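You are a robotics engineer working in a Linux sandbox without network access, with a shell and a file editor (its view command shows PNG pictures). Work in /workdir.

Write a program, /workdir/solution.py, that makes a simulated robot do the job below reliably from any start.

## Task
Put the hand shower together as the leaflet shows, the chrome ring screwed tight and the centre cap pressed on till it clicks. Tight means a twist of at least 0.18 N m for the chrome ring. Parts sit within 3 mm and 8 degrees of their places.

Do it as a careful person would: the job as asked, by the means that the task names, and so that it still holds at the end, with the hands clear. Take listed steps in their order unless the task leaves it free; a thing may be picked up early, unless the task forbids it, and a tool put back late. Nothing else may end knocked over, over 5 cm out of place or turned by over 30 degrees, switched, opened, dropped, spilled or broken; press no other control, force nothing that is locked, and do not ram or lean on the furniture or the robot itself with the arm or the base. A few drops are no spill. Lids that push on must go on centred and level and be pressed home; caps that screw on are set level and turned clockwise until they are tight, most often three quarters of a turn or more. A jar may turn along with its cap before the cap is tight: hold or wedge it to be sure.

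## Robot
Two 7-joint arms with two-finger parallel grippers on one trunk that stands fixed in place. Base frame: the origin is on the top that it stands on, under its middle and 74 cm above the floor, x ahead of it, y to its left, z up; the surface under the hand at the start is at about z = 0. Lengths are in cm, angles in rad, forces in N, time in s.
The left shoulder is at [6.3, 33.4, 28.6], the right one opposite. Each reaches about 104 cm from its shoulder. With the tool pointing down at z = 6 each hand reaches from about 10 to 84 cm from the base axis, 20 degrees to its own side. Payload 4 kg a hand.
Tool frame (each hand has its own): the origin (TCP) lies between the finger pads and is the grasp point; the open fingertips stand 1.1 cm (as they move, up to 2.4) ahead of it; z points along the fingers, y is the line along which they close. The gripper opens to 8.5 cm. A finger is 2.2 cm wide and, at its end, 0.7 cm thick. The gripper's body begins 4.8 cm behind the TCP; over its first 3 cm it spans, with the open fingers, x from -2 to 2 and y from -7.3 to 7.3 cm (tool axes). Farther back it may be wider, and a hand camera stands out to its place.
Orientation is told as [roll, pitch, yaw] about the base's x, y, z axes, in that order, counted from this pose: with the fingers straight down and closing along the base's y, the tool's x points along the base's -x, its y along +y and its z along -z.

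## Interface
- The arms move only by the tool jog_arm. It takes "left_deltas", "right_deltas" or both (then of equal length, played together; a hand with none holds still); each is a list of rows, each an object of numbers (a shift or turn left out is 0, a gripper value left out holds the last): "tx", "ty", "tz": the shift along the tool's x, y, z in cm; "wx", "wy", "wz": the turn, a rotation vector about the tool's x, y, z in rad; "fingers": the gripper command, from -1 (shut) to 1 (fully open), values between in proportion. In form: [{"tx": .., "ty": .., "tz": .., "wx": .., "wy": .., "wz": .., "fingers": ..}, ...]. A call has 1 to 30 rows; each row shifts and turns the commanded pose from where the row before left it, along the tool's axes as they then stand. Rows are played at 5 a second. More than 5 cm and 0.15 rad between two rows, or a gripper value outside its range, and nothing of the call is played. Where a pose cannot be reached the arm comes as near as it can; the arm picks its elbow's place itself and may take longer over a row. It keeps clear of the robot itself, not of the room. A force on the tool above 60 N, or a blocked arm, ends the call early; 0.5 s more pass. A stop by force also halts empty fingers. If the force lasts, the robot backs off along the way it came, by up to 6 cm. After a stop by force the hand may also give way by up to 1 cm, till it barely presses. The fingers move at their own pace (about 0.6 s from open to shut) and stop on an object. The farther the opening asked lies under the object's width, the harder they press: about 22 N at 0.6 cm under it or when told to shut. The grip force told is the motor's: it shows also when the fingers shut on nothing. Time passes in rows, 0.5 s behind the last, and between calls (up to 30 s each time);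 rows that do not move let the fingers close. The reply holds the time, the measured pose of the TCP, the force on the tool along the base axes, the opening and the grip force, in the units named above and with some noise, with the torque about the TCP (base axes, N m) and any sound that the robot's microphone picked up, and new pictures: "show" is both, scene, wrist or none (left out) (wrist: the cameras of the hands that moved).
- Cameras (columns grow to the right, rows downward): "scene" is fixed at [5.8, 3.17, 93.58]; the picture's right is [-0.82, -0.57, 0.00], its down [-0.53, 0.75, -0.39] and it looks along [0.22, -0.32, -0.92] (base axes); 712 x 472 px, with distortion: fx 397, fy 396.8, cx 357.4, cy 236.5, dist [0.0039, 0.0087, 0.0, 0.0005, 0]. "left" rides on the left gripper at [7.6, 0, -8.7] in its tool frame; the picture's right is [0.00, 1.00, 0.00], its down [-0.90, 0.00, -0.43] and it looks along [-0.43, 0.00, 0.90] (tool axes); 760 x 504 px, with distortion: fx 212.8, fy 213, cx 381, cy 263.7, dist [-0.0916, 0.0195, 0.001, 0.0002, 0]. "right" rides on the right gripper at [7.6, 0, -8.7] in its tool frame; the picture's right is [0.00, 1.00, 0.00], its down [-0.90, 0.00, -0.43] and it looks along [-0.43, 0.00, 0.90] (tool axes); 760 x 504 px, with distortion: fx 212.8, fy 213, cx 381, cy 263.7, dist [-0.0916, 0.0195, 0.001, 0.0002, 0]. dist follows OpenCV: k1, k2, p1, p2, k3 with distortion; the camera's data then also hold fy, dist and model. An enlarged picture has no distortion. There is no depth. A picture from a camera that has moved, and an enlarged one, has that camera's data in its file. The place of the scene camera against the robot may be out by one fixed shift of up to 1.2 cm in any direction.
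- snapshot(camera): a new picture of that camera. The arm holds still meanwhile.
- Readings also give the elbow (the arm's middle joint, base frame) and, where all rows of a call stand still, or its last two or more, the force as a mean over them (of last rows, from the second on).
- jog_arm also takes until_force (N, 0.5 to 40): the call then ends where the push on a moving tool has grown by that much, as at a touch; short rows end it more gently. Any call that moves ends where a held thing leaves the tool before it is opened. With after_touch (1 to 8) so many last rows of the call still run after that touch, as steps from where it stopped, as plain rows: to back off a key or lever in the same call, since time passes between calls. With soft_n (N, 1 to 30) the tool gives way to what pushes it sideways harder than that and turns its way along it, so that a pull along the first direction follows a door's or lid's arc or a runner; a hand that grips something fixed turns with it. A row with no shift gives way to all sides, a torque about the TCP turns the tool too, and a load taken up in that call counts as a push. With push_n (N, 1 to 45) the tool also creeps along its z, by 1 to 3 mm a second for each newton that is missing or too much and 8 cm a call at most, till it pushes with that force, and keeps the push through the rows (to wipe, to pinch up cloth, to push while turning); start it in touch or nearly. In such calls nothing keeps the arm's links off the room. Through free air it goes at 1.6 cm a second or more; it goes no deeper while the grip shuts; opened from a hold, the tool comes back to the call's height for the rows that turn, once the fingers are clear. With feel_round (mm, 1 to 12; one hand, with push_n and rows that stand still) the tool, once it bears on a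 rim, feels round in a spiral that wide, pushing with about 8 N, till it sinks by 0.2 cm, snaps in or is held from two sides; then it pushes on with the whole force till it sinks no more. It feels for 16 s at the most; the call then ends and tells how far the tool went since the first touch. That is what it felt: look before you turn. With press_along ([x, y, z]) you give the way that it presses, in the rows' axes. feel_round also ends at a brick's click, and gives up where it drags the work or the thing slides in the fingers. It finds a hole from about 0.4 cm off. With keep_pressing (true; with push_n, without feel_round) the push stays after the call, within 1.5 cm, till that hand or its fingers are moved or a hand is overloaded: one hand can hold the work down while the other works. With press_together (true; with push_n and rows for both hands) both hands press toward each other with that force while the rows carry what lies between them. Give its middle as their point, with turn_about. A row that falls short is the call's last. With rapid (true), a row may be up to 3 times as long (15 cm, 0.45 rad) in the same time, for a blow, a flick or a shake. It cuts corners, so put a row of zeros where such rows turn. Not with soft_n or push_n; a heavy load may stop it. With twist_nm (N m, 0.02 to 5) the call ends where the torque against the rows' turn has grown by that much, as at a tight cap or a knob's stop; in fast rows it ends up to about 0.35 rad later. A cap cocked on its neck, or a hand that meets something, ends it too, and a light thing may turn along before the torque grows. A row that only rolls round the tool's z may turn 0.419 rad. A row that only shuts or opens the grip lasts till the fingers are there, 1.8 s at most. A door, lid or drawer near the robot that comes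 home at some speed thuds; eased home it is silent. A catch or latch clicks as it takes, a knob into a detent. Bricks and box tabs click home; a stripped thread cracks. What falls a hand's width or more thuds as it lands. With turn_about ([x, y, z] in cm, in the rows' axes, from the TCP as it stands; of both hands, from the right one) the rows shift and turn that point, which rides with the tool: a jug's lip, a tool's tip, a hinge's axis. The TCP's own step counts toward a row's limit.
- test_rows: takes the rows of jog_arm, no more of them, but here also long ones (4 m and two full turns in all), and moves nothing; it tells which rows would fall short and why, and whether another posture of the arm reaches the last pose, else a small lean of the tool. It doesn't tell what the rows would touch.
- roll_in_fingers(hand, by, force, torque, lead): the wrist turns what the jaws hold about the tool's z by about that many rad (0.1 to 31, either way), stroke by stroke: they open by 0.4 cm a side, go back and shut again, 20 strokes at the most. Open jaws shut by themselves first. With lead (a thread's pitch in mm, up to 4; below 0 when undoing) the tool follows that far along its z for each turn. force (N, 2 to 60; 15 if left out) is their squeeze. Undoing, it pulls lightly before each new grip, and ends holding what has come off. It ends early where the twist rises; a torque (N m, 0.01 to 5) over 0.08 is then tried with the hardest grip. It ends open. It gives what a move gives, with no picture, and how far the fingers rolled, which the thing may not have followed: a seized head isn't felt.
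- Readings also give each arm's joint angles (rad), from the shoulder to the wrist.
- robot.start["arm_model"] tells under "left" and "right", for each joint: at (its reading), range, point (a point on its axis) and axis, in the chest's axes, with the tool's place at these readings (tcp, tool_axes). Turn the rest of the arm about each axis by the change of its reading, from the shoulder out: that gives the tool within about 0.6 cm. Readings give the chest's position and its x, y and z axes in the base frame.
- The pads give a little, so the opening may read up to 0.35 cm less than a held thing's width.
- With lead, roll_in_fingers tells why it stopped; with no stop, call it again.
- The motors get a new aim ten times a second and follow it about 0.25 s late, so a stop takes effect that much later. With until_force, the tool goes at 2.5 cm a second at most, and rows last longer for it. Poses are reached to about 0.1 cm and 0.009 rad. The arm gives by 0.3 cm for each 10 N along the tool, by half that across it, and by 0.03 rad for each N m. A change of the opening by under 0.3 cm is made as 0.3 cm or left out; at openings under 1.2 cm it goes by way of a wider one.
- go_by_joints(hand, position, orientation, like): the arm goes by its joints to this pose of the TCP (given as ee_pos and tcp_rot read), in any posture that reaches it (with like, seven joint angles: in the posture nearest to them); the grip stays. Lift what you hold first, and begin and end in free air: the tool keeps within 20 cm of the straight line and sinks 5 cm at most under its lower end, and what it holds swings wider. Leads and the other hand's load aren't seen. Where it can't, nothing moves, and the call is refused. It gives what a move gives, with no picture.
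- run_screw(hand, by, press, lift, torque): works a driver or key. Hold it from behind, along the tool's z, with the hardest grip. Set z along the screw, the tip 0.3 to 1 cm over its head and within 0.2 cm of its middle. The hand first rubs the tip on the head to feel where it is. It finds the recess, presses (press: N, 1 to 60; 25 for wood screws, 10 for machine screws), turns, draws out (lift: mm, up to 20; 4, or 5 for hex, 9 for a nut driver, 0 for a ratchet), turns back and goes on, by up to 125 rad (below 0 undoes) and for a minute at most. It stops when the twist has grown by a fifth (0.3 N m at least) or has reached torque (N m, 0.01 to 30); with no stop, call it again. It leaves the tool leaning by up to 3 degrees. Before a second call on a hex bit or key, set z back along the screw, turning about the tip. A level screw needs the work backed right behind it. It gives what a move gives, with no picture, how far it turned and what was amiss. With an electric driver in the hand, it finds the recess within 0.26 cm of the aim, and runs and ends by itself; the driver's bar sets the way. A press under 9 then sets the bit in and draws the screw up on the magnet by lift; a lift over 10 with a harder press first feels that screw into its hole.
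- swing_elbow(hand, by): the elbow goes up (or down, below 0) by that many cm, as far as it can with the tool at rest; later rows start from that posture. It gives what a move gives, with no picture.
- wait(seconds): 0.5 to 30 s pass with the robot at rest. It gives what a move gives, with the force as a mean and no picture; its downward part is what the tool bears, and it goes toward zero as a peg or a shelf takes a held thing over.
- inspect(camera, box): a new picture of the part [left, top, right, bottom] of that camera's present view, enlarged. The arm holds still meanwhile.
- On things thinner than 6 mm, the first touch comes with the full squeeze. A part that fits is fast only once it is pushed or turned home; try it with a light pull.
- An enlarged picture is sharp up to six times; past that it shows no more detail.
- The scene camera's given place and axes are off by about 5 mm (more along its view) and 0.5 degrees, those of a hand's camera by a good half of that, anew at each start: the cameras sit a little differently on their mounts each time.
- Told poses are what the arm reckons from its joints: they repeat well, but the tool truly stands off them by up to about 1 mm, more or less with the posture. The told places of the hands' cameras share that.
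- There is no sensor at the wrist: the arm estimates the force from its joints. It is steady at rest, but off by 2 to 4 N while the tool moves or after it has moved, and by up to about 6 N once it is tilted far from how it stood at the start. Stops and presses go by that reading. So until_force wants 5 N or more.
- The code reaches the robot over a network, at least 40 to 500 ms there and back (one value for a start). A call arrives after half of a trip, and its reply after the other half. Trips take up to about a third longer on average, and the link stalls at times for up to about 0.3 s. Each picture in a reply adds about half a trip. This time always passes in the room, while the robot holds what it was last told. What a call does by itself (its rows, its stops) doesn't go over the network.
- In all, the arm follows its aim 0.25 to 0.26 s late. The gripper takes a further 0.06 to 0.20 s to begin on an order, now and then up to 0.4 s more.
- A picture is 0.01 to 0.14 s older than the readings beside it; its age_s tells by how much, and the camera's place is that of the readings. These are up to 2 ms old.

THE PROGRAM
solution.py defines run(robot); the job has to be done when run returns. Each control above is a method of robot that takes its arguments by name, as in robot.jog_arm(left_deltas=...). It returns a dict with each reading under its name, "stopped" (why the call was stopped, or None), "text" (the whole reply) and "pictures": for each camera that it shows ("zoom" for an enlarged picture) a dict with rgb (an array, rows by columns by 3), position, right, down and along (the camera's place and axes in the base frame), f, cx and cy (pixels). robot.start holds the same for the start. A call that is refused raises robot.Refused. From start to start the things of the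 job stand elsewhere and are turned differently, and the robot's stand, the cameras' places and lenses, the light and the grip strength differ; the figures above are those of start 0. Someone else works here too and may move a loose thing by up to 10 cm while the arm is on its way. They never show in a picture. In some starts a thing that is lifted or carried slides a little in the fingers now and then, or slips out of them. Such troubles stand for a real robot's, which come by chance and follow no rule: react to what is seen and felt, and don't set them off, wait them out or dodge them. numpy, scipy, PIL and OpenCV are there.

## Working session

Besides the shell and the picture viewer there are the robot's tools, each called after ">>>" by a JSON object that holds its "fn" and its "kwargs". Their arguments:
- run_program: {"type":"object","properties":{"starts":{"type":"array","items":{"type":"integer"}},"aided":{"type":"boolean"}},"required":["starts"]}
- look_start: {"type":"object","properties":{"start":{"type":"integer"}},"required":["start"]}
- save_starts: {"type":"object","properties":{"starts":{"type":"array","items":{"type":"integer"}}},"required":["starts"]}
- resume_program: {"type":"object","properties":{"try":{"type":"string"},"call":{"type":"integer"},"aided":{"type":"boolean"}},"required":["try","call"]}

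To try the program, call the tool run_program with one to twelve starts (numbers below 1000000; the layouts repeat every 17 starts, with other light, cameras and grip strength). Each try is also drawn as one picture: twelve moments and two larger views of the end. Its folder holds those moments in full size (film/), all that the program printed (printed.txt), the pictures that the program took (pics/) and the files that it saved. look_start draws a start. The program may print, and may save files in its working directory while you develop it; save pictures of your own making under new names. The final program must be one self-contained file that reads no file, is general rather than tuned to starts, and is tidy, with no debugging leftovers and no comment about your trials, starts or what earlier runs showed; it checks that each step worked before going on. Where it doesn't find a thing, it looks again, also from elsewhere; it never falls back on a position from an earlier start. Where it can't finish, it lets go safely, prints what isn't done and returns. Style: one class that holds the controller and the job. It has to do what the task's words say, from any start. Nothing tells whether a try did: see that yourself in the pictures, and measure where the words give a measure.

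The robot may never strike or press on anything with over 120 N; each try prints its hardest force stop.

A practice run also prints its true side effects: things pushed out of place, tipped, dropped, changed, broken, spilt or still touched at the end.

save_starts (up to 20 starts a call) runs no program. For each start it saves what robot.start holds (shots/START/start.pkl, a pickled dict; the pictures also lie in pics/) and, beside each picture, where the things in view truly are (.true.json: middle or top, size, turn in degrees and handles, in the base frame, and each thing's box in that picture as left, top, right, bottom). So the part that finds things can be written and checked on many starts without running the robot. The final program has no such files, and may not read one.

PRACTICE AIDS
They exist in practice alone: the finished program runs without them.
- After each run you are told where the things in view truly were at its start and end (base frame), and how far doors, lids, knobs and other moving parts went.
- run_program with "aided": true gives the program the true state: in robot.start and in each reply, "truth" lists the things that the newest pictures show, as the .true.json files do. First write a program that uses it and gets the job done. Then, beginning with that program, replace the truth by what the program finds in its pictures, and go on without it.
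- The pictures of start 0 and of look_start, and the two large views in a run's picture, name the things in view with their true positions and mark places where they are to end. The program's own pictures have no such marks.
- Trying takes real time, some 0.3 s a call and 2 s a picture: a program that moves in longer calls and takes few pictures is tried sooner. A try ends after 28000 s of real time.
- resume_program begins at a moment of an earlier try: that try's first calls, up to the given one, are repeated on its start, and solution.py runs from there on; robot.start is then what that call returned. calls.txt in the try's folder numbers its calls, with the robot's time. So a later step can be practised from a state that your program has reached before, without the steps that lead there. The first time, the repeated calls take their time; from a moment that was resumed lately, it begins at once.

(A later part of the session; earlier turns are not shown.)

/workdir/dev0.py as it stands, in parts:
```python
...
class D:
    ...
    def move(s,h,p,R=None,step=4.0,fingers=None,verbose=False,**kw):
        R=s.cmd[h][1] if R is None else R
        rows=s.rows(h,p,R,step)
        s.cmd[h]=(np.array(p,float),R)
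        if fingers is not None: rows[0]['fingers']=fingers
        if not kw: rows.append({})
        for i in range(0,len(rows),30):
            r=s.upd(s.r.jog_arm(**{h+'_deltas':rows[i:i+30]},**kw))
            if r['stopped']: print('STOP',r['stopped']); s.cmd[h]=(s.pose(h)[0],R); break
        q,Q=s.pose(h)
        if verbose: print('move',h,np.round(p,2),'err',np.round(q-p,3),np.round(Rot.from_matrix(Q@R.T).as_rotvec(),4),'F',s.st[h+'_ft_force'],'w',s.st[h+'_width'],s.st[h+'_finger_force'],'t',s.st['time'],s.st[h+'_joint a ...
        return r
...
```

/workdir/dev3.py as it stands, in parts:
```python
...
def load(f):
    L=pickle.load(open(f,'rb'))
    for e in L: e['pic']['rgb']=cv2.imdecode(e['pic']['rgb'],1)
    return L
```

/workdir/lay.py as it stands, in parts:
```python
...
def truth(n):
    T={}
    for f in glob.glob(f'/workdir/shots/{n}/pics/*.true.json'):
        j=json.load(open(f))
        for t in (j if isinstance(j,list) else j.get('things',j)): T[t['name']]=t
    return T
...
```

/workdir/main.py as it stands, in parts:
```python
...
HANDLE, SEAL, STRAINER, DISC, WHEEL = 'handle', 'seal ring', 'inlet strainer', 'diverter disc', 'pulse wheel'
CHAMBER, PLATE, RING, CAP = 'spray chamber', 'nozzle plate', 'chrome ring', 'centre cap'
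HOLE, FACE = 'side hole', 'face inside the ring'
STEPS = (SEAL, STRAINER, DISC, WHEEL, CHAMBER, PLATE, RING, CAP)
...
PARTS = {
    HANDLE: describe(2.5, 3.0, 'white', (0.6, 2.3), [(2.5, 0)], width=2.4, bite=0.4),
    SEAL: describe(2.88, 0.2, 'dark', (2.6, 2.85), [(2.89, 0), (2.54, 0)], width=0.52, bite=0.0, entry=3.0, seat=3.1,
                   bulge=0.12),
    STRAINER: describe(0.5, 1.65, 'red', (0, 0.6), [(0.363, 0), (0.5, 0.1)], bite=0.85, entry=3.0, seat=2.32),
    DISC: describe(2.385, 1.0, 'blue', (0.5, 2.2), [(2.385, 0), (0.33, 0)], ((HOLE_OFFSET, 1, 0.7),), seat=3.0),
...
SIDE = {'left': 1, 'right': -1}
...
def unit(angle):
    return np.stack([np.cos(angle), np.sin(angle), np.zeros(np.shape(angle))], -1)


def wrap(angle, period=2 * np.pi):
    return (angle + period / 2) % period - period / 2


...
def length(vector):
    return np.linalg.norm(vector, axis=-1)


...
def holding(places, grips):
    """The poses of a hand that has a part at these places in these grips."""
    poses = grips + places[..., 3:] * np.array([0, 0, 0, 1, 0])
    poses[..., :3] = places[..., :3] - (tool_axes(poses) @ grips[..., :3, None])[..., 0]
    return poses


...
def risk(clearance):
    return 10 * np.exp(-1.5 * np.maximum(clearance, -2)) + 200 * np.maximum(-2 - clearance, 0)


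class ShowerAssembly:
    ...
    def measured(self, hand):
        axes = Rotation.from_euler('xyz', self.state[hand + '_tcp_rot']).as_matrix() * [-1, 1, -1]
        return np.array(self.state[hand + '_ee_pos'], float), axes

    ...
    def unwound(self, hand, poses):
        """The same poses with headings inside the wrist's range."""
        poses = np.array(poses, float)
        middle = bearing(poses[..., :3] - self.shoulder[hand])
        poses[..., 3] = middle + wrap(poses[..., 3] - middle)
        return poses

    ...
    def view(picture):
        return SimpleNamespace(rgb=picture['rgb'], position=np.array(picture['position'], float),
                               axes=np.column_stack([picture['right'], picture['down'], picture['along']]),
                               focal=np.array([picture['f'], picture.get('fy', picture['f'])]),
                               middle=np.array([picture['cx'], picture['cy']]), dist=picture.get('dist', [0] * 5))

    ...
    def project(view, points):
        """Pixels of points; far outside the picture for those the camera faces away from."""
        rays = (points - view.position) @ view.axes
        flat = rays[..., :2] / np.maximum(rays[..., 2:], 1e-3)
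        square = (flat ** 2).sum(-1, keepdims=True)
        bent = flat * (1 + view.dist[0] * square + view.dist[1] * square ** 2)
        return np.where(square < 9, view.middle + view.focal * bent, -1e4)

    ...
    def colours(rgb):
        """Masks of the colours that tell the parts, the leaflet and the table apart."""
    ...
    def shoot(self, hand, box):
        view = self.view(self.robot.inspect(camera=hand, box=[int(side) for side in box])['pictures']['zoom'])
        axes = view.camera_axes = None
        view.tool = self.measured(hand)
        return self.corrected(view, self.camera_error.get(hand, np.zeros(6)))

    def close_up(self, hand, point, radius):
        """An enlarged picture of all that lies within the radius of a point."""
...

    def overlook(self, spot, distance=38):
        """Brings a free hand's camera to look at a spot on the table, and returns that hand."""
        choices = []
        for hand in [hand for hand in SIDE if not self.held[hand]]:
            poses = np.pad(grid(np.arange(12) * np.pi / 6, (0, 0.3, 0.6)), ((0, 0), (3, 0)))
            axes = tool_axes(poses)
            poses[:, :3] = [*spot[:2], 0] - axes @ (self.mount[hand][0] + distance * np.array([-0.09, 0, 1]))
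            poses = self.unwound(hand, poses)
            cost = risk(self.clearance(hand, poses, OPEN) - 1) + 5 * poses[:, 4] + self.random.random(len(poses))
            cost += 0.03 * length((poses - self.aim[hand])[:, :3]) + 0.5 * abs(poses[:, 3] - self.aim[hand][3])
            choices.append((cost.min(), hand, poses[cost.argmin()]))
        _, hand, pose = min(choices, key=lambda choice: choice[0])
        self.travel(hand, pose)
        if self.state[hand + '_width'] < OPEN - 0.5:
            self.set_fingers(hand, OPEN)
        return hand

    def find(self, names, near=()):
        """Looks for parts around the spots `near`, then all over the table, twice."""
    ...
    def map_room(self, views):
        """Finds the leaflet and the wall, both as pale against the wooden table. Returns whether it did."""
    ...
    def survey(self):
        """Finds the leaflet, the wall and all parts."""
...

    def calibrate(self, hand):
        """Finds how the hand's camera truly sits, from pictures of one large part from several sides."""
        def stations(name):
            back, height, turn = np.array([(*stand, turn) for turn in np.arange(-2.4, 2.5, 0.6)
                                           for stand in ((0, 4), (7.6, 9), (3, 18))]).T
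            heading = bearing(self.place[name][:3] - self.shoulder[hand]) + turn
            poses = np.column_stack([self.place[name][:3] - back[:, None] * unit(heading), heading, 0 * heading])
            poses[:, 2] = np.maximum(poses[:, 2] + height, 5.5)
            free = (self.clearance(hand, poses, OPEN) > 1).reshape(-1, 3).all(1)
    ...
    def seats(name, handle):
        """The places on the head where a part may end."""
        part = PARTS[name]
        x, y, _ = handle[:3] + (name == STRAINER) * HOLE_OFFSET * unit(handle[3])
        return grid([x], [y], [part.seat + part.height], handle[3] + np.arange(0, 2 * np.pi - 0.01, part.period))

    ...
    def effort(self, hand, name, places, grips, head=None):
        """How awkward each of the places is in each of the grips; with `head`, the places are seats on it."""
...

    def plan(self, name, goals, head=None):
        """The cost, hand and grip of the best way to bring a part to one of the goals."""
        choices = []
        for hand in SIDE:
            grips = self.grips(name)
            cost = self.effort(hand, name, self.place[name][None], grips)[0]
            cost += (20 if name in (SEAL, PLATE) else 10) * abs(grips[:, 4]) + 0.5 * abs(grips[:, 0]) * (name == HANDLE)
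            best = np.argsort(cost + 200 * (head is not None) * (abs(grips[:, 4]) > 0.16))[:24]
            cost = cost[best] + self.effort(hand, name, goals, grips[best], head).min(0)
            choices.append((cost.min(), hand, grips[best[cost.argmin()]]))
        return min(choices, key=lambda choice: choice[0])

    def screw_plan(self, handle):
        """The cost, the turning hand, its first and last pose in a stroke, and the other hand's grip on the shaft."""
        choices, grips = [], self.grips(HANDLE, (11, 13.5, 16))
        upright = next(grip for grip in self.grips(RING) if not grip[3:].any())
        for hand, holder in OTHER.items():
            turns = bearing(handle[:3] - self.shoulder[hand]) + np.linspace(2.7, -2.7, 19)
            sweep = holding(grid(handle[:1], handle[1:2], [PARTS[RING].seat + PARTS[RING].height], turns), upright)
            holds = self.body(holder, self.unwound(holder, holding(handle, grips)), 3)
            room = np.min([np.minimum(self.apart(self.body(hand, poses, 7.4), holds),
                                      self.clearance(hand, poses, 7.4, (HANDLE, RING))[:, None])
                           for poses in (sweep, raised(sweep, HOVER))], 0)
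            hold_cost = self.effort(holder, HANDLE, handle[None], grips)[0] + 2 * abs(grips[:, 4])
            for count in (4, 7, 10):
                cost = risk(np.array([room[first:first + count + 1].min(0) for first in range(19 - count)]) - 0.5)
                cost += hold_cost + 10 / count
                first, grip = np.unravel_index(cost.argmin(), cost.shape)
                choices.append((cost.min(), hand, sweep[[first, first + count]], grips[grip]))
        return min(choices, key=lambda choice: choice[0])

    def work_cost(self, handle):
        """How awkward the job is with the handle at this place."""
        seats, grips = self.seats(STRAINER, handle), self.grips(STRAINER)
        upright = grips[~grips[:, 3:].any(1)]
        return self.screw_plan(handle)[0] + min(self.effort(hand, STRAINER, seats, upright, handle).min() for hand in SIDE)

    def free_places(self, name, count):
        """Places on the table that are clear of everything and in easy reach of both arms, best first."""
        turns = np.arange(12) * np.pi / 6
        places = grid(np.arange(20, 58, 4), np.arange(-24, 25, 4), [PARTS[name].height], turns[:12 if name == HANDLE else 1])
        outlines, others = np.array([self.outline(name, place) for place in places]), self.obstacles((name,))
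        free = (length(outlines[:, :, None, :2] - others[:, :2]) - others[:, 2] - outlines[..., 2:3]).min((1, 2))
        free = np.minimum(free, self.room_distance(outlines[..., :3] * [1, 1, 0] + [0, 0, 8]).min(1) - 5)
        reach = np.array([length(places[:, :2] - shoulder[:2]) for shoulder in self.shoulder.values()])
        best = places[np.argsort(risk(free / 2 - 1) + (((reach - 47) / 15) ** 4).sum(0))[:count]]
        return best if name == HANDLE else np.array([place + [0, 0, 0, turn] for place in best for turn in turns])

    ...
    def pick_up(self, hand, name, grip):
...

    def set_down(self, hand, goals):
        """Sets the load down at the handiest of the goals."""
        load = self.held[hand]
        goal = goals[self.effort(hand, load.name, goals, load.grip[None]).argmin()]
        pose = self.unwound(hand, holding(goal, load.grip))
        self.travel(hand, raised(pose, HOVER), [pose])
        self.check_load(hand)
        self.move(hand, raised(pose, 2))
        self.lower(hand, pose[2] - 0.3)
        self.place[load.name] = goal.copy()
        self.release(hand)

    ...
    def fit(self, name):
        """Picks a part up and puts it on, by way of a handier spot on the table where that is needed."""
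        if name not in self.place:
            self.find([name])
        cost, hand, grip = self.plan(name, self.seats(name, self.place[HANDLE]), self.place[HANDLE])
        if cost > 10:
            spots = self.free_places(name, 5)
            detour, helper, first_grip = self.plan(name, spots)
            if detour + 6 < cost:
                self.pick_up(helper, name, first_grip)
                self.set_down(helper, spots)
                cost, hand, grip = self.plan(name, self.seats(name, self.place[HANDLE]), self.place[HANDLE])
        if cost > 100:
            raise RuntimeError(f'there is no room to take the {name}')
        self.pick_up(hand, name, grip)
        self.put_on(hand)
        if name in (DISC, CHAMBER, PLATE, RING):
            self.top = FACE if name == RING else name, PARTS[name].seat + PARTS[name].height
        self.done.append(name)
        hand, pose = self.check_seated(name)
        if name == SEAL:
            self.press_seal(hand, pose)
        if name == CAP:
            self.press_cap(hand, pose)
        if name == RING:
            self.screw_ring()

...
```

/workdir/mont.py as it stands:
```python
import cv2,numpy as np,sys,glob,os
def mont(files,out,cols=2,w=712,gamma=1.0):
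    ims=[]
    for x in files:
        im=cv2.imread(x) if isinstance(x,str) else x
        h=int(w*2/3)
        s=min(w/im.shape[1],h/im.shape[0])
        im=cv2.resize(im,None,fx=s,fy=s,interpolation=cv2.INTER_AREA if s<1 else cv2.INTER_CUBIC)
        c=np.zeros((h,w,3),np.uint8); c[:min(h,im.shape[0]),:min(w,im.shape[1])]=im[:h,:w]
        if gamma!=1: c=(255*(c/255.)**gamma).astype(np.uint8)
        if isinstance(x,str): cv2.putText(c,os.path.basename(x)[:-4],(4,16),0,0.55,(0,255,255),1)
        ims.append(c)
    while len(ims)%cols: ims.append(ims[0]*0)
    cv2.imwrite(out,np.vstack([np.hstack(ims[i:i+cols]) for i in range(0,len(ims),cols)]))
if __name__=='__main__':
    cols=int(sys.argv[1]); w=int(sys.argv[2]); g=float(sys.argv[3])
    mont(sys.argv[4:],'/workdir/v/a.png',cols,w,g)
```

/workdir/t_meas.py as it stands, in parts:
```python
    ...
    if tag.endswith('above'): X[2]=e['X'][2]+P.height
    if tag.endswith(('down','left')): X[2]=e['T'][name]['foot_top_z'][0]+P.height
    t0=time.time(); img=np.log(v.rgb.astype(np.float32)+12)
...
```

```bash
cd /workdir && cat > ed.py <<'E'
class Ed:
    def __init__(s,f='/workdir/main.py'): s.f=f; s.t=open(f).read()
    def rep(s,a,b):
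        assert s.t.count(a)==1,(s.t.count(a),a)
        s.t=s.t.replace(a,b)
    def span(s,a,b,new):
        assert s.t.count(a)==1,(s.t.count(a),a)
        i=s.t.index(a); j=s.t.index(b,i) if b else len(s.t)
        s.t=s.t[:i]+new+s.t[j:]
    def save(s): open(s.f,'w').write(s.t); compile(s.t,s.f,'exec')
E
python - <<'E'
from ed import Ed
e=Ed()
e.rep('''        axes = view.camera_axes = None
        view.tool = self.measured(hand)
''','''        axes = view.axes @ self.mount[hand][1].T
        view.tool = view.position - axes @ self.mount[hand][0], axes
''')
e.rep('''    def shoot(self, hand, box):
''','''    def shoot(self, hand, box):
        """An enlarged picture, with the tool's position and axes at that moment."""
''')
e.span('''        self.find([HANDLE], [self.place[HANDLE]])
        goals = self.free_places(HANDLE, 60)''','''    def fit(self''','''        self.find([HANDLE], [self.place[HANDLE]])
        goals = self.free_places(HANDLE, 60)
        costs = np.array([self.work_cost(goal) for goal in goals])
        goals = goals[costs < costs.min() + 2]
        detour, hand, grip = self.plan(HANDLE, goals)
        if costs.min() + detour / 4 + 3 < cost:
            self.pick_up(hand, HANDLE, grip)
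            self.set_down(hand, goals)

''')
e.save()
E
cat > t_plan.py <<'E'
import pickle,numpy as np,time,sys
from types import SimpleNamespace as NS
from main import *
from lay import truth
def setup(n):
    s=pickle.load(open(f'/workdir/shots/{n}/start.pkl','rb')); A=ShowerAssembly(NS(start=s))
    A.map_room([A.view(p) for p in s['pictures'].values()])
    for k,t in truth(n).items():
        c=np.array(t['centre']); a=np.radians(t['yaw'])
        if k=='shower handle': A.place[HANDLE]=np.array([*(c-8.05*unit(a))[:2],3,a+np.pi])
        elif k!='leaflet': A.place[k]=np.array([*c[:2],PARTS[k].height+1.1*(k in(SEAL,PLATE)),a+np.pi*(k==DISC)])
    A.rack=[A.place[k][:2] for k in (SEAL,PLATE)]
    return A
if __name__=='__main__':
  for n in map(int,sys.argv[1:]) if sys.argv[1:] else range(17):
    A=setup(n); t0=time.time(); c=A.work_cost(A.place[HANDLE]); sp=A.screw_plan(A.place[HANDLE])
    print(f'--- {n} head',A.place[HANDLE].round(1),'work %.1f screw %.1f %s span %.1f'%(c,sp[0],sp[1],sp[2][0,3]-sp[2][1,3]),sp[3].round(2),'%.2fs'%(time.time()-t0))
    if c>=8:
        goals=A.free_places(HANDLE,60); costs=np.array([A.work_cost(g) for g in goals]); goals=goals[costs<costs.min()+2]
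        d,h,g=A.plan(HANDLE,goals); goal=goals[A.effort(h,HANDLE,goals,g[None]).argmin()]
        print('   move: min work %.1f detour %.1f'%(costs.min(),d),h,g.round(2),goal.round(1),'%.1fs'%(time.time()-t0))
        if costs.min()+d/4+3<c: A.place[HANDLE]=goal
    out=[]
    for name in STEPS:
        c,h,g=A.plan(name,A.seats(name,A.place[HANDLE]),A.place[HANDLE]); s='%s %s %.1f l%.2f'%(name.split()[-1][:4] if name!=SEAL else 'seal',h[0],c,g[4])
        if c>10:
            spots=A.free_places(name,5); d,h,g=A.plan(name,spots); s+=' [stage %s %.1f l%.2f'%(h[0],d,g[4])
            if d+6<c:
                A.place[name]=spots[A.effort(h,name,spots,g[None]).argmin()]
                c,h,g=A.plan(name,A.seats(name,A.place[HANDLE]),A.place[HANDLE]); s+=' then %s %.1f'%(h[0],c)
            s+=']'
        out.append(s); del A.place[name]
    print('   ',' | '.join(out),'%.1fs'%(time.time()-t0))
E
python t_plan.py
```

```text
--- 0 head [ 25.9 -24.8   3.    5.4] work 40.4 screw 40.3 left span 3.0 [-14.94   0.     7.3    3.14  -0.45] 0.18s
   move: min work 1.6 detour 3.9 left [ 7.5   0.   -0.16  0.    0.  ] [48.  12.   3.   5.8] 5.6s
    seal r 0.1 l0.00 | stra l 0.6 l0.00 | disc r 0.4 l0.00 | whee r 0.5 l0.00 | cham l 0.2 l0.00 | plat l 0.1 l0.00 | ring r 1.5 l-0.15 | cap r 1.3 l0.00 6.0s
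--- 1 head [51.9 -8.7  3.   0.3] work 3.4 screw 2.1 right span 3.0 [-16.     0.    -0.16   3.14   0.  ] 0.17s
    seal r 0.1 l0.00 | stra r 2.8 l0.15 | disc r 0.5 l0.00 | whee r 0.1 l0.00 | cham l 0.3 l0.00 | plat r 0.2 l0.00 | ring r 0.2 l0.00 | cap l 0.0 l0.00 0.5s
--- 2 head [57.5  7.2  3.   4.9] work 2.1 screw 1.9 right span 3.0 [-16.04   0.     2.4    3.14  -0.15] 0.17s
    seal r 3.1 l0.15 | stra r 2.6 l0.15 | disc l 0.5 l0.00 | whee r 0.2 l0.00 | cham l 0.2 l0.00 | plat r 0.3 l0.00 | ring l 0.2 l0.00 | cap r 0.0 l0.00 0.5s
--- 3 head [ 18.2 -22.8   3.    4.6] work 1239.9 screw 1239.7 right span 3.0 [11.    0.   -0.16  0.    0.  ] 0.18s
   move: min work 1.6 detour 3.9 left [ 7.5   0.   -0.16  0.    0.  ] [36.  -8.   3.   5.8] 5.5s
    seal r 0.0 l0.00 | stra l 0.1 l0.00 | disc r 1.2 l0.00 | whee r 0.3 l0.00 | cham r 0.1 l0.00 | plat r 0.1 l0.00 | ring r 0.0 l0.00 | cap l 0.1 l0.00 5.9s
--- 4 head [ 19.  -20.6   3.    4.6] work 880.6 screw 880.5 right span 3.0 [13.5   0.   -0.16  0.    0.  ] 0.17s
   move: min work 1.7 detour 3.9 left [ 7.5   0.   -0.16  0.    0.  ] [ 40.  -20.    3.    5.8] 5.6s
    seal r 0.1 l0.00 | stra l 0.6 l0.00 | disc r 0.6 l0.00 | whee r 0.3 l0.00 | cham r 2.9 l-0.15 | plat l 0.2 l0.00 | ring r 0.5 l0.00 | cap l 1.5 l0.15 5.9s
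--- 5 head [ 37.1 -10.8   3.    3. ] work 5.7 screw 5.5 right span 1.2 [-13.29   0.     4.17   3.14  -0.3 ] 0.17s
    seal r 0.1 l0.00 | stra r 0.2 l0.00 | disc l 0.5 l0.00 | whee l 0.2 l0.00 | cham l 0.3 l0.00 | plat r 0.1 l0.00 | ring l 0.1 l0.00 | cap r 0.1 l0.00 0.5s
--- 6 head [65.5  0.5  3.   0.2] work 2.1 screw 2.0 left span 3.0 [-16.04   0.     2.4    3.14  -0.15] 0.17s
    seal r 0.0 l0.00 | stra r 0.1 l0.00 | disc l 0.1 l0.00 | whee r 1.5 l0.00 | cham l 0.5 l0.00 | plat r 0.2 l0.00 | ring l 204.7 l0.45 [stage l 4.8 l0.45 then r 0.0] | cap l 0.0 l0.00 0.7s
--- 7 head [60.3 -2.1  3.   3.7] work 43.8 screw 43.8 right span 1.2 [-13.5    0.    -0.16   3.14   0.  ] 0.17s
   move: min work 1.6 detour 4.0 left [-7.5   0.   -0.16  3.14  0.  ] [ 32.  -12.    3.    2.1] 5.5s
    seal r 0.1 l0.00 | stra r 0.4 l0.00 | disc l 0.5 l0.00 | whee l 0.2 l0.00 | cham l 206.6 l0.60 [stage l 6.3 l0.60 then r 0.2] | plat r 0.2 l0.00 | ring l 0.3 l0.00 | cap r 204.0 l0.30 [stage r 3.9 l0.30 then l 0.0] 6.2s
--- 8 head [ 21.2 -11.2   3.    0.9] work 247.0 screw 246.8 right span 1.2 [16.    0.   -0.16  0.    0.  ] 0.17s
   move: min work 1.7 detour 4.2 left [-7.5   0.   -0.16  3.14  0.  ] [48.  -8.   3.   2.1] 5.4s
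    seal r 0.2 l0.00 | stra l 0.1 l0.00 | disc r 0.2 l0.00 | whee l 0.2 l0.00 | cham r 0.1 l0.00 | plat r 0.1 l0.00 | ring r 0.1 l0.00 | cap l 0.0 l0.00 5.8s
--- 9 head [18.  -3.9  3.   2.5] work 2.1 screw 2.0 left span 3.0 [-15.68   0.     4.91   3.14  -0.3 ] 0.17s
    seal r 0.7 l0.00 | stra l 1.2 l0.00 | disc r 0.7 l0.00 | whee r 0.5 l0.00 | cham l 0.3 l0.00 | plat r 0.1 l0.00 | ring l 0.0 l0.00 | cap l 0.1 l0.00 0.5s
--- 10 head [ 35.3 -30.2   3.    5.9] work 2.5 screw 2.1 right span 3.0 [-16.     0.    -0.16   3.14   0.  ] 0.17s
    seal r 0.5 l0.00 | stra r 2.3 l-0.15 | disc r 1.2 l0.00 | whee l 0.3 l0.00 | cham l 0.2 l0.00 | plat r 0.4 l0.00 | ring l 0.3 l0.00 | cap r 0.1 l0.00 0.5s
--- 11 head [ 23.2 -26.    3.    3.2] work 711.9 screw 711.0 left span 3.0 [-11.     0.    -0.16   3.14   0.  ] 0.18s
   move: min work 1.5 detour 4.0 left [-7.5   0.   -0.16  3.14  0.  ] [24.   0.   3.   2.1] 5.6s
    seal r 0.1 l0.00 | stra l 0.4 l0.00 | disc r 0.3 l0.00 | whee l 0.1 l0.00 | cham l 0.3 l0.00 | plat r 0.1 l0.00 | ring r 1.5 l-0.15 | cap l 0.0 l0.00 6.0s
--- 12 head [31.3  9.2  3.   2.4] work 2.1 screw 2.0 left span 3.0 [-15.68   0.     4.91   3.14  -0.3 ] 0.17s
    seal r 64.2 l0.15 [stage r 6.4 l0.30 then r 0.3] | stra r 3.6 l0.00 | disc l 2.1 l0.15 | whee r 0.1 l0.00 | cham r 0.2 l0.00 | plat r 0.5 l0.00 | ring l 0.1 l0.00 | cap l 0.0 l0.00 0.8s
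--- 13 head [36.4 18.   3.   1.1] work 6.3 screw 6.3 left span 1.2 [16.04  0.    2.4   0.    0.15] 0.17s
    seal r 6.9 l0.15 | stra r 0.1 l0.00 | disc l 0.3 l0.00 | whee r 204.8 l0.45 [stage l 4.9 l0.45 then r 0.1] | cham l 0.2 l0.00 | plat r 0.3 l0.00 | ring r 0.0 l0.00 | cap l 0.2 l0.00 0.7s
--- 14 head [31.9 -6.1  3.   2.2] work 2.0 screw 2.0 left span 3.0 [-15.68   0.     4.91   3.14  -0.3 ] 0.18s
    seal r 0.0 l0.00 | stra l 0.3 l0.00 | disc l 0.7 l0.00 | whee l 0.1 l0.00 | cham r 0.2 l0.00 | plat r 0.0 l0.00 | ring l 0.1 l0.00 | cap r 0.1 l0.00 0.5s
--- 15 head [49.2 17.9  3.   1.8] work 4.5 screw 2.7 left span 3.0 [-16.     0.    -0.16   3.14   0.  ] 0.17s
    seal r 0.2 l0.00 | stra l 2.2 l0.00 | disc r 0.8 l0.00 | whee l 0.2 l0.00 | cham l 0.4 l0.00 | plat r 0.3 l0.00 | ring l 0.3 l0.00 | cap r 36.6 l0.15 [stage r 3.3 l0.30 then l 0.0] 0.7s
--- 16 head [ 16.2 -38.7   3.    4.7] work 2221.9 screw 1460.8 left span 3.0 [-12.69   0.     6.21   3.14  -0.45] 0.17s
   move: min work 1.6 detour 8.6 left [11.59  0.    1.73  0.    0.15] [52.   8.   3.   4.7] 5.5s
    seal r 0.0 l0.00 | stra l 0.6 l0.00 | disc l 0.6 l0.00 | whee r 0.4 l0.00 | cham l 0.3 l0.00 | plat l 0.1 l0.00 | ring r 1.7 l-0.15 | cap l 0.0 l0.00 5.9s
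```

```bash
cd /workdir && python - <<'E'
from ed import Ed
e=Ed()
e.span('''    def plan(self, name, goals''','''    def screw_plan''','''    def plan(self, name, goals, head=None):
        """The cost, hand, grip and goal of the best way to bring a part to one of the goals."""
        choices, place = [], self.place[name]
        for hand in SIDE:
            grips = self.grips(name)
            cost = self.effort(hand, name, place[None], grips)[0] + 0.02 * length(place[:3] - self.aim[hand][:3])
            cost += (20 if name in (SEAL, PLATE) else 10) * abs(grips[:, 4]) + 2 * (grips[:, 4] != 0)
            cost += (name == HANDLE) * (length(grips[:, :3]) - 7.5) / 2
            best = np.argsort(cost + 200 * (head is not None) * (abs(grips[:, 4]) > 0.16))[:24]
            cost = cost[best] + self.effort(hand, name, goals, grips[best], head) + 0.02 * length(goals - place)[:, None]
            goal, grip = np.unravel_index(cost.argmin(), cost.shape)
            choices.append((cost.min(), hand, grips[best[grip]], goals[goal]))
        return min(choices, key=lambda choice: choice[0])

''')
e.span('''    def set_down(self''','''        pose = self.unwound(hand, holding(goal, load.grip))''','''    def set_down(self, hand, goal):
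        load = self.held[hand]
''')
e.span('''        goals = goals[costs < costs.min() + 2]''','''        if cost > 100:''','''        detour, hand, grip, goal = self.plan(HANDLE, goals[costs < costs.min() + 1.5])
        if costs.min() + detour / 4 + 3 < cost:
            self.pick_up(hand, HANDLE, grip)
            self.set_down(hand, goal)

    def fit(self, name):
        """Picks a part up and puts it on, by way of a handier spot on the table where that is needed."""
        if name not in self.place:
            self.find([name])
        cost, hand, grip, _ = self.plan(name, self.seats(name, self.place[HANDLE]), self.place[HANDLE])
        if cost > 12:
            detour, helper, first_grip, spot = self.plan(name, self.free_places(name, 5))
            if detour + 6 < cost:
                self.pick_up(helper, name, first_grip)
                self.set_down(helper, spot)
                cost, hand, grip, _ = self.plan(name, self.seats(name, self.place[HANDLE]), self.place[HANDLE])
''')
e.rep('''        best = places[np.argsort(risk(free / 2 - 1) + (((reach - 47) / 15) ** 4).sum(0))[:count]]''','''        near = self.place[name] if name in self.place else self.place[HANDLE]
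        cost = risk(free / 2 - 1) + (((reach - 47) / 15) ** 4).sum(0) + 0.02 * length((places - near)[:, :2])
        best = places[np.argsort(cost)[:count]]''')
e.save()
E
sed -i 's/d,h,g=A.plan(HANDLE,goals); goal=.*/d,h,g,goal=A.plan(HANDLE,goals)/; s/c,h,g=A.plan/c,h,g,_=A.plan/g; s/d,h,g=A.plan(name,spots)/d,h,g,spot=A.plan(name,spots)/; s/A.place\[name\]=spots\[.*/A.place[name]=spot/; s/if c>10/if c>12/' t_plan.py
cat > dbg.py <<'E'
import sys,pickle,traceback,numpy as np,cv2
sys.path.insert(0,'/workdir')
import main
from main import *
np.set_printoptions(precision=2,suppress=True,linewidth=200)
class Spy:
    def __init__(s,robot): s._r=robot; s.T={}; s.n=0; s.start=robot.start; s.Refused=robot.Refused; s.t=0; s.note(robot.start); s.pics=0
    def note(s,r):
        for t in r.get('truth',None) or []: s.T[t['name']]=dict(t,at=s.n)
        s.t=r.get('time',s.t)
    def __getattr__(s,k):
        f=getattr(s._r,k)
        def g(**kw):
            r=f(**kw); s.n+=1; s.note(r); s.pics+=len(r.get('pictures') or {})
            if r.get('heard'): print(f'   [{s.n}] HEARD',r['heard'])
            if r.get('stopped') and 'as much as was asked' not in r['stopped']: print(f'   [{s.n}] STOPPED',r['stopped'][:170])
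            return r
        return g
class Dbg(ShowerAssembly):
    def __init__(s,robot):
        super().__init__(Spy(robot)); s.log=[]
    def tr(s,name):
        t=s.robot.T.get('shower handle' if name in(HANDLE,HOLE) else RING if name==FACE else name)
        if t is None: return None
        c=np.array(t['centre'],float); a=np.radians(t['yaw'])
        if name in(HANDLE,HOLE): return np.array([*(c-(8.05+1.35*(name==HOLE))*unit(a))[:2],3,a+np.pi]),t
        return np.array([*c[:2],t['foot_top_z'][1]-.2*(name==SEAL),a+np.pi*(name==DISC)]),t
    def cmp(s,name,p):
        q=s.tr(name)
        if q is None or p is None: return ''
        d=p-q[0]; d[3]=np.degrees(wrap(d[3],2*np.pi if name==HANDLE else PARTS[name].period)) if PARTS[name].marks or name==HANDLE else 0
        return f'err {d} tilt {q[1]["tilt"]}'+(' (old)' if q[1]['at']<s.robot.n else '')
    def say(s,*a): print(f'[{s.robot.n} t{s.robot.t:.0f}]',*a)
    def shoot(s,hand,box):
        v=super().shoot(hand,box); v.n=s.robot.n; v.hand=hand
        s.log.append(dict(vars(v),rgb=cv2.imencode('.jpg',v.rgb,[1,97])[1],T=dict(s.robot.T),calls=[],by=sys._getframe(2).f_code.co_name+'/'+sys._getframe(1).f_code.co_name)); return v
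    def match(s,*a):
        r=super().match(*a); s.scores.append(round(float(r[1]),2)); return r
    scores=[]
    def measure(s,view,name,guess,search,heights=None):
        by=sys._getframe(1).f_code.co_name
        if by!='measure': s.scores=[]
        p=super().measure(view,name,guess,search,heights)
        if by!='measure':
            s.log[-1]['calls'].append((by,name,guess.copy(),search,heights,p))
            if by!='calibrate' or p is None: s.say('  ',by,name,s.scores,p,'moved %.2f'%length((p-guess)[:2]) if p is not None else guess,s.cmp(name,p))
        return p
    def calibrate(s,hand):
        f=super().calibrate(hand); s.say('calibrated',hand,f.x[:3],f.x[3:6]*1000,'n',(len(f.fun)-6)//2,'max res %.3f'%(abs(f.fun[:-6]).max()*.03)); return f
    def find(s,names,near=()):
        s.say('find',list(names)); super().find(names,near)
        for n in names: s.say('  found',n,s.place[n],s.cmp(n,s.place[n]))
    def overlook(s,spot,*a):
        h=super().overlook(spot,*a); s.say(' overlook',spot,h,s.aim[h]); return h
    def park(s,hand,k):
        super().park(hand,k); s.say(' parked',hand,s.aim[hand])
    def take(s,hand,name,grip):
        s.say('take',hand,name,grip); super().take(hand,name,grip); s.say(' took',s.held[hand].grip,s.held[hand].width,s.aim[hand],s.state[hand+'_ft_force'])
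    def set_down(s,hand,goal):
        s.say('set_down',hand,goal); super().set_down(hand,goal)
    def measure_load(s,hand):
        g=s.held[hand].grip.copy(); super().measure_load(hand); s.say(' load change',s.held[hand].grip-g)
    def lower(s,hand,to,*a):
        z=super().lower(hand,to,*a); s.say('   lower to %.2f got %.2f'%(to,z),s.state[hand+'_ft_force']); return z
    def fit(s,name):
        s.say('=== fit',name); super().fit(name)
def go(robot,fn=None):
    d=Dbg(robot)
    try: (fn or Dbg.run)(d)
    except Exception: d.say(traceback.format_exc())
    d.say('end; pictures',d.robot.pics)
    pickle.dump(d.log,open('log.pkl','wb'))
E
cat > solution.py <<'E'
import sys; sys.path.insert(0,'/workdir')
from dbg import go
def run(robot): go(robot)
E
python t_plan.py 13 12 16
```

```text
--- 13 head [36.4 18.   3.   1.1] work 6.3 screw 6.3 left span 1.2 [16.04  0.    2.4   0.    0.15] 0.18s
    seal r 10.9 l0.15 | stra r 1.4 l0.00 | disc l 1.9 l0.00 | whee r 208.9 l0.45 [stage l 8.7 l0.45 then r 1.4] | cham r 1.6 l0.00 | plat r 2.2 l0.00 | ring l 1.1 l0.00 | cap l 1.6 l0.00 0.8s
--- 12 head [31.3  9.2  3.   2.4] work 2.1 screw 2.0 left span 3.0 [-15.68   0.     4.91   3.14  -0.3 ] 0.17s
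    seal r 68.3 l0.15 [stage r 10.1 l0.30 then l 0.9] | stra r 5.5 l0.00 | disc l 5.8 l0.15 | whee l 1.2 l0.00 | cham r 1.5 l0.00 | plat r 2.3 l0.00 | ring r 1.3 l0.00 | cap l 1.3 l0.00 0.8s
--- 16 head [ 16.2 -38.7   3.    4.7] work 2221.9 screw 1460.8 left span 3.0 [-12.69   0.     6.21   3.14  -0.45] 0.18s
   move: min work 1.6 detour 7.3 left [11.5   0.   -0.16  0.    0.  ] [52.   4.   3.   5.8] 5.7s
    seal l 1.3 l0.00 | stra l 2.1 l0.00 | disc l 2.3 l0.00 | whee l 1.5 l0.00 | cham l 1.7 l0.00 | plat l 1.4 l0.00 | ring r 5.7 l-0.15 | cap l 1.6 l0.00 6.0s
```

>>> {"fn": "run_program", "kwargs": {"starts": [14], "aided": true}}

```text
start 14: the program ran to its end; ended at 35 s after 41 calls; force stops 0; side effects: none; picture: runs/024_start14/film.png
truly, at the start (base frame, cm): shower handle middle [36.7, -12.5, 3.4], turned -53.0 degrees; seal ring middle [21.1, 14.7, 1.3], turned -45.0 degrees; inlet strainer middle [33.3, -20.4, 0.8], turned -1.0 degrees; diverter disc middle [32.0, 6.3, 0.5], turned -85.0 degrees; pulse wheel middle [18.1, -18.6, 0.5], turned 174.0 degrees; spray chamber middle [52.9, -13.2, 0.7], turned -137.0 degrees; nozzle plate middle [26.9, 10.2, 1.4], turned -42.0 degrees; chrome ring middle [41.1, 2.0, 1.8], turned 20.0 degrees; centre cap middle [51.9, -27.2, 0.6], turned 164.0 degrees; leaflet middle [52.1, 17.0, 13.3], turned -51.0 degrees
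truly, at the end (base frame, cm): shower handle middle [36.7, -12.5, 3.4], turned -53.0 degrees; seal ring middle [21.1, 14.7, 1.3], turned -45.0 degrees; inlet strainer middle [33.3, -20.4, 0.8], turned -1.0 degrees; diverter disc middle [32.0, 6.3, 0.5], turned -85.0 degrees; pulse wheel middle [18.1, -18.6, 0.5], turned 174.0 degrees; spray chamber middle [52.9, -13.2, 0.7], turned -137.0 degrees; nozzle plate middle [26.9, 10.2, 1.4], turned -42.0 degrees; chrome ring middle [41.1, 2.0, 1.8], turned 20.0 degrees; centre cap middle [51.9, -27.2, 0.6], turned 164.0 degrees; leaflet middle [52.1, 17.0, 13.3], turned -51.0 degrees
7   0.  ] moved 1.30 err [ 0.12 -0.29  0.    0.  ] tilt 0
[14 t6]    scan seal ring [0.13, 0.14] None [ 70.99 -18.65   1.3    0.  ] 
[15 t6]    scan seal ring [0.08, 0.06] None [ 66.49 -19.03   1.3    0.  ] 
[16 t6]    scan seal ring [0.16, 0.15] None [ 53.74 -27.15   1.3    0.  ] 
[17 t6]    scan inlet strainer [0.91] [ 33.32 -20.47   1.65   0.  ] moved 0.67 err [ 0.02 -0.07 -0.05  0.  ] tilt 0
[18 t6]    scan centre cap [0.9] [ 51.8  -27.32   1.2    0.  ] moved 0.36 err [-0.1  -0.12  0.    0.  ] tilt 0
[19 t14]  overlook (20, 0) left [22.09  3.59 29.3  -2.09  0.  ]
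[21 t14]    scan seal ring [0.12, 0.12] None [ 48.49 -13.08   1.3    0.  ] 
[22 t14]    scan seal ring [0.11, 0.11] None [11.12  4.79  1.3   0.  ] 
[23 t14]    scan seal ring [0.13, 0.13] None [ 27.74 -32.71   1.3    0.  ] 
[24 t18]  overlook (28, -44) right [ 31.64 -41.92  29.46  -2.62   0.  ]
[26 t18]    scan seal ring [0.14, 0.12] None [ 39.89 -15.11   1.3    0.  ] 
[27 t18]    scan seal ring [0.23, 0.24] None [ 10.26 -33.99   1.3    0.  ] 
[28 t22]  overlook (58, -34) right [ 60.11 -30.38  29.46  -2.09   0.  ]
[30 t22]    scan seal ring [0.12, 0.13] None [ 41.55 -20.29   1.3    0.  ] 
[31 t22]    scan seal ring [0.12, 0.12] None [ 85.55 -21.16   1.3    0.  ] 
[32 t22]    scan seal ring [0.17, 0.17] None [ 49.93 -26.16   1.3    0.  ] 
[33 t26]  overlook (46, 0) left [46.01  4.15 29.3  -1.57  0.  ]
[35 t26]    scan seal ring [0.93, 0.87] [21.77 14.69  1.3   0.  ] moved 0.10 err [ 0.67 -0.01 -0.    0.  ] tilt 0
[36 t29]  overlook (20, 0) left [20.01  4.15 29.3  -1.57  0.  ]
[38 t32]  overlook (28, -44) right [ 30.11 -40.38  29.46  -2.09   0.  ]
[40 t35]  overlook (58, -34) right [ 60.11 -30.38  29.46  -2.09   0.  ]
[41 t35] Traceback (most recent call last):
  File "/workdir/dbg.py", line 69, in go
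    try: (fn or Dbg.run)(d)
         ~~~~~~~~~~~~~~~^^^
  File "/workdir/main.py", line 996, in run
    self.survey()
    ~~~~~~~~~~~^^
  File "/workdir/main.py", line 630, in survey
    self.find([DISC, CHAMBER, PLATE, HANDLE, RING, SEAL, WHEEL, STRAINER, CAP])
    ~~~~~~~~~^^^^^^^^^^^^^^^^^^^^^^^^^^^^^^^^^^^^^^^^^^^^^^^^^^^^^^^^^^^^^^^^^^
  File "/workdir/dbg.py", line 51, in find
    s.say('find',list(names)); super().find(names,near)
                               ~~~~~~~~~~~~^^^^^^^^^^^^
  File "/workdir/main.py", line 579, in find
    raise RuntimeError('not found: ' + ', '.join(name for name in names if name not in self.place))
RuntimeError: not found: pulse wheel

[41 t35] end; pictures 31
```

```bash
cd /workdir && wc -l main.py; head -22 runs/024_start14/printed.txt; ls runs/024_start14/pics | head -40 | tr '\n' ' '; cat > t_wide.py <<'E'
import pickle,sys,numpy as np,cv2
from types import SimpleNamespace as NS
from main import *
from mont import mont
def load(run):
    L=[NS(**e) for e in pickle.load(open(f'/workdir/runs/{run}/log.pkl','rb'))]
    for e in L: e.rgb=cv2.imdecode(e.rgb,1)
    return L
if __name__=='__main__':
    L=[e for e in load(sys.argv[1]) if e.by.endswith('/scan')][:int(sys.argv[2])]; ims=[]
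    for e in L:
        m=ShowerAssembly.colours(cv2.GaussianBlur(e.rgb,None,.8)); im=np.zeros_like(e.rgb)
        for k,c in dict(wood=(40,70,100),white=(255,255,255),dark=(120,0,120),blue=(255,0,0),green=(0,255,0),orange=(0,160,255),red=(0,0,255)).items(): im[m[k]]=c
        ims+=[e.rgb[...,::-1],im]
    mont(ims,'v/a.png',2,900)
E
python t_wide.py 024_start14 2
```

```text
1007 main.py
[4 t3] find ['diverter disc', 'spray chamber', 'nozzle plate', 'handle', 'chrome ring', 'seal ring', 'pulse wheel', 'inlet strainer', 'centre cap']
[5 t6]  overlook (46, 0) left [50.15 -0.01 29.3  -3.14  0.  ]
[7 t6]    scan diverter disc [0.99, 0.99] [32.19  6.08  1.    1.66] moved 0.02 err [ 0.19 -0.22  0.   -0.14] tilt 0
[8 t6]    scan spray chamber [0.99] [ 52.86 -13.42   1.3    0.73] moved 0.14 err [-0.04 -0.22 -0.   -1.  ] tilt 0
[9 t6]    scan nozzle plate [0.98, 0.92] [27.05 10.04  1.55 -0.72] moved 0.07 err [ 0.15 -0.16 -0.05  1.  ] tilt 0
[10 t6]    scan handle [0.17] None [ 25.78 -11.49   3.     0.  ] 
[11 t6]    scan handle [0.87] [31.99 -6.26  3.    0.  ] moved 0.83 err [   0.13   -0.19    0.   -127.  ] tilt 0
[13 t6]    scan chrome ring [0.95] [41.22  1.71  3.7   0.  ] moved 1.30 err [ 0.12 -0.29  0.    0.  ] tilt 0
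[14 t6]    scan seal ring [0.13, 0.14] None [ 70.99 -18.65   1.3    0.  ] 
[15 t6]    scan seal ring [0.08, 0.06] None [ 66.49 -19.03   1.3    0.  ] 
[16 t6]    scan seal ring [0.16, 0.15] None [ 53.74 -27.15   1.3    0.  ] 
[17 t6]    scan inlet strainer [0.91] [ 33.32 -20.47   1.65   0.  ] moved 0.67 err [ 0.02 -0.07 -0.05  0.  ] tilt 0
[18 t6]    scan centre cap [0.9] [ 51.8  -27.32   1.2    0.  ] moved 0.36 err [-0.1  -0.12  0.    0.  ] tilt 0
[19 t14]  overlook (20, 0) left [22.09  3.59 29.3  -2.09  0.  ]
[21 t14]    scan seal ring [0.12, 0.12] None [ 48.49 -13.08   1.3    0.  ] 
[22 t14]    scan seal ring [0.11, 0.11] None [11.12  4.79  1.3   0.  ] 
[23 t14]    scan seal ring [0.13, 0.13] None [ 27.74 -32.71   1.3    0.  ] 
[24 t18]  overlook (28, -44) right [ 31.64 -41.92  29.46  -2.62   0.  ]
[26 t18]    scan seal ring [0.14, 0.12] None [ 39.89 -15.11   1.3    0.  ] 
[27 t18]    scan seal ring [0.23, 0.24] None [ 10.26 -33.99   1.3    0.  ] 
[28 t22]  overlook (58, -34) right [ 60.11 -30.38  29.46  -2.09   0.  ]
[30 t22]    scan seal ring [0.12, 0.13] None [ 41.55 -20.29   1.3    0.  ] 
000_left.json 000_left.png 000_right.json 000_right.png 000_scene.json 000_scene.png 002_left.json 002_left.png 004_right.json 004_right.png 007_zoom.json 007_zoom.png 008_zoom.json 008_zoom.png 009_zoom.json 009_zoom.png 010_zoom.json 010_zoom.png 011_zoom.json 011_zoom.png 012_zoom.json 012_zoom.png 013_zoom.json 013_zoom.png 014_zoom.json 014_zoom.png 015_zoom.json 015_zoom.png 016_zoom.json 016_zoom.png 017_zoom.json 017_zoom.png 018_zoom.json 018_zoom.png 019_zoom.json 019_zoom.png 022_zoom.json 022_zoom.png 023_zoom.json 023_zoom.png 
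```

View /workdir/v/a.png

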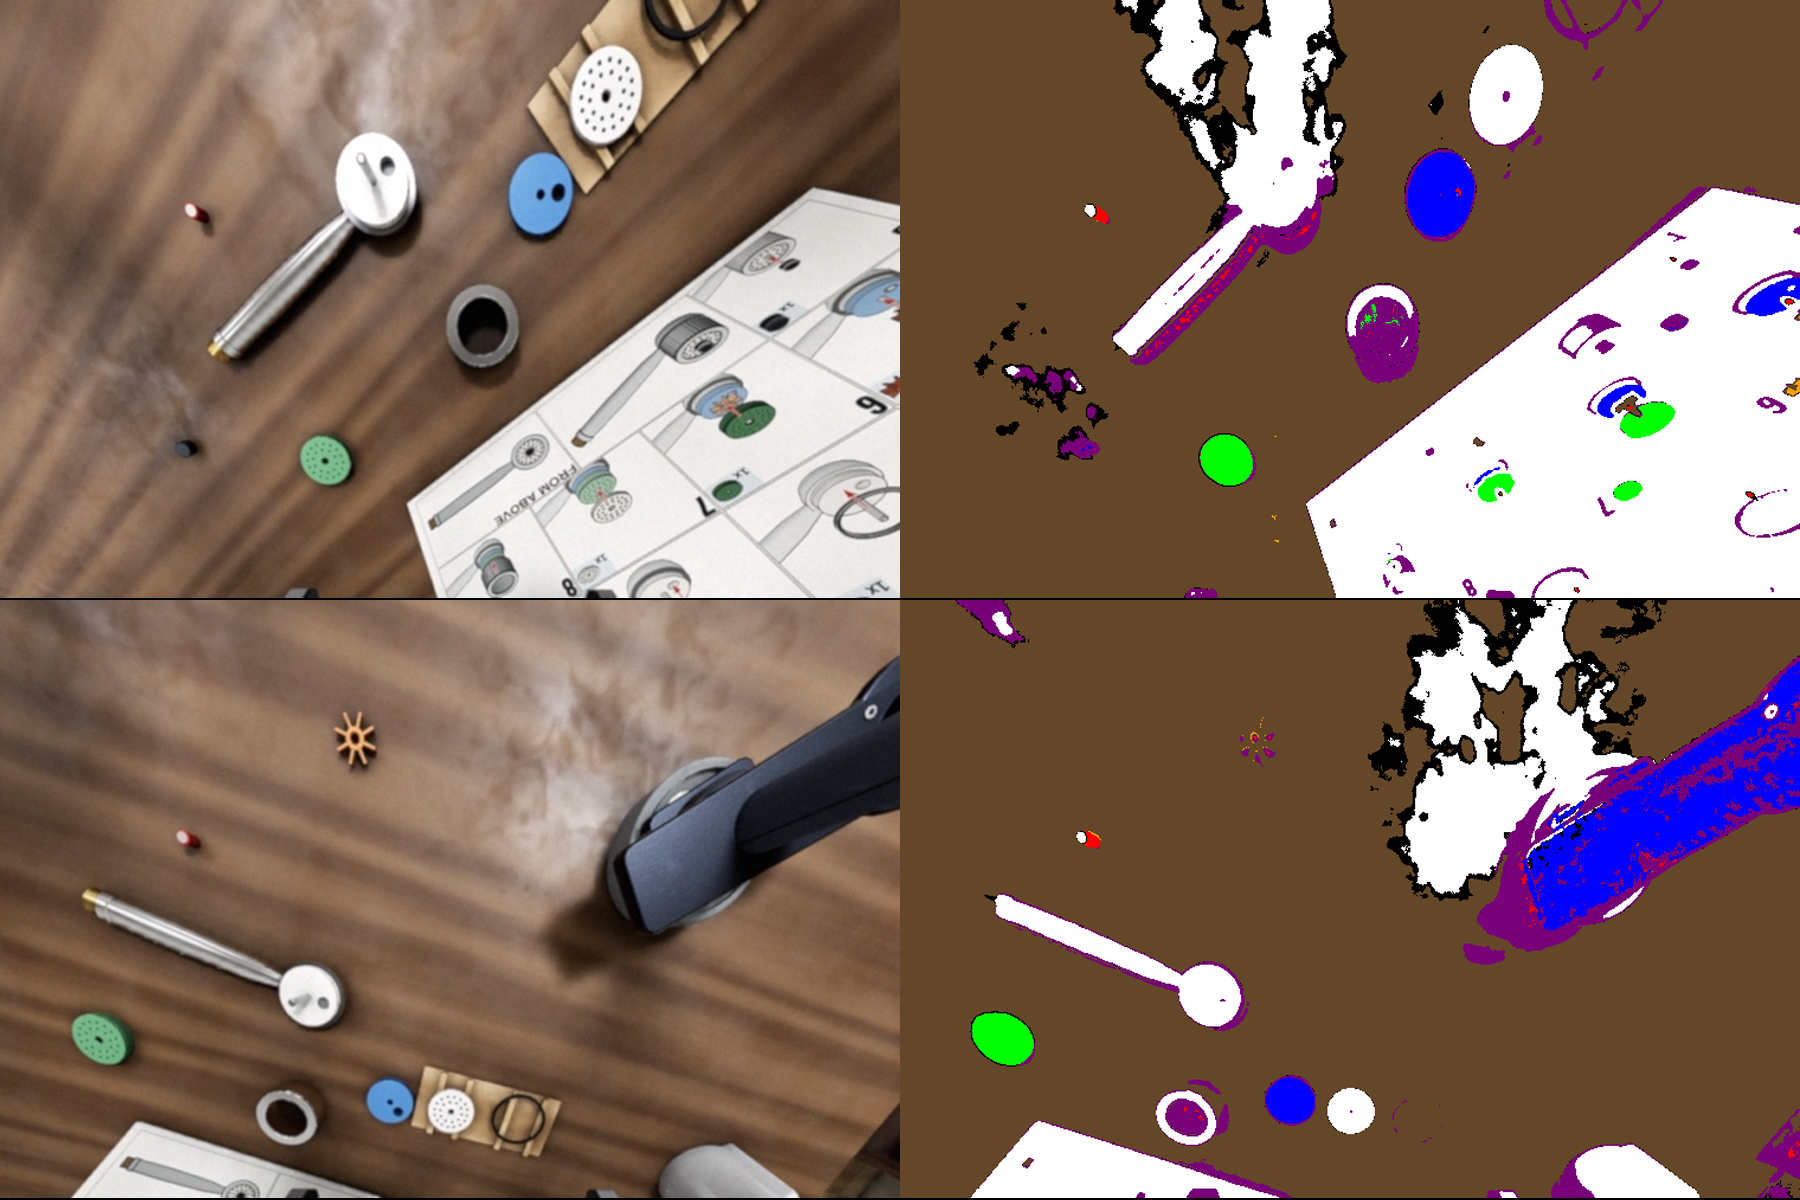

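```bash
cd /workdir && cat > solution.py <<'E'
import sys; sys.path.insert(0,'/workdir')
from dbg import *
def collect(s):
    s.find=lambda *a:None
    s.place={SEAL:np.zeros(4),PLATE:np.zeros(4)}
    s.survey(); s.place={}
    s.room=(s.leaflet,s.wall)
    spots = [spot for spot in SURVEY_SPOTS if np.append(spot, 0) @ unit(s.wall[1]) < s.wall[0] - 12]
    seen={}
    for spot in spots:
        hand=s.overlook(spot); v=s.shoot(hand,CLEAR_VIEW); s.log[-1].update(by='wide',room=s.room)
        for name in (HANDLE,*STEPS):
            q=s.tr(name)
            if q is None or seen.get(name,0)>=1: continue
            px=s.project(v,q[0][:3])
            if 30<px[0]<730 and 30<px[1]<475:
                seen[name]=seen.get(name,0)+1
                s.close_up(hand,q[0][:3]+[.4,-.3,0],PARTS[name].radius+2); s.log[-1].update(by='close',name=name)
                if name==HANDLE: s.close_up(hand,q[0],17); s.log[-1].update(by='shaft',name=name)
    print('not in view',[n for n in (HANDLE,*STEPS) if n not in seen])
def run(robot): go(robot,collect)
E
```

```text
(no output)
```

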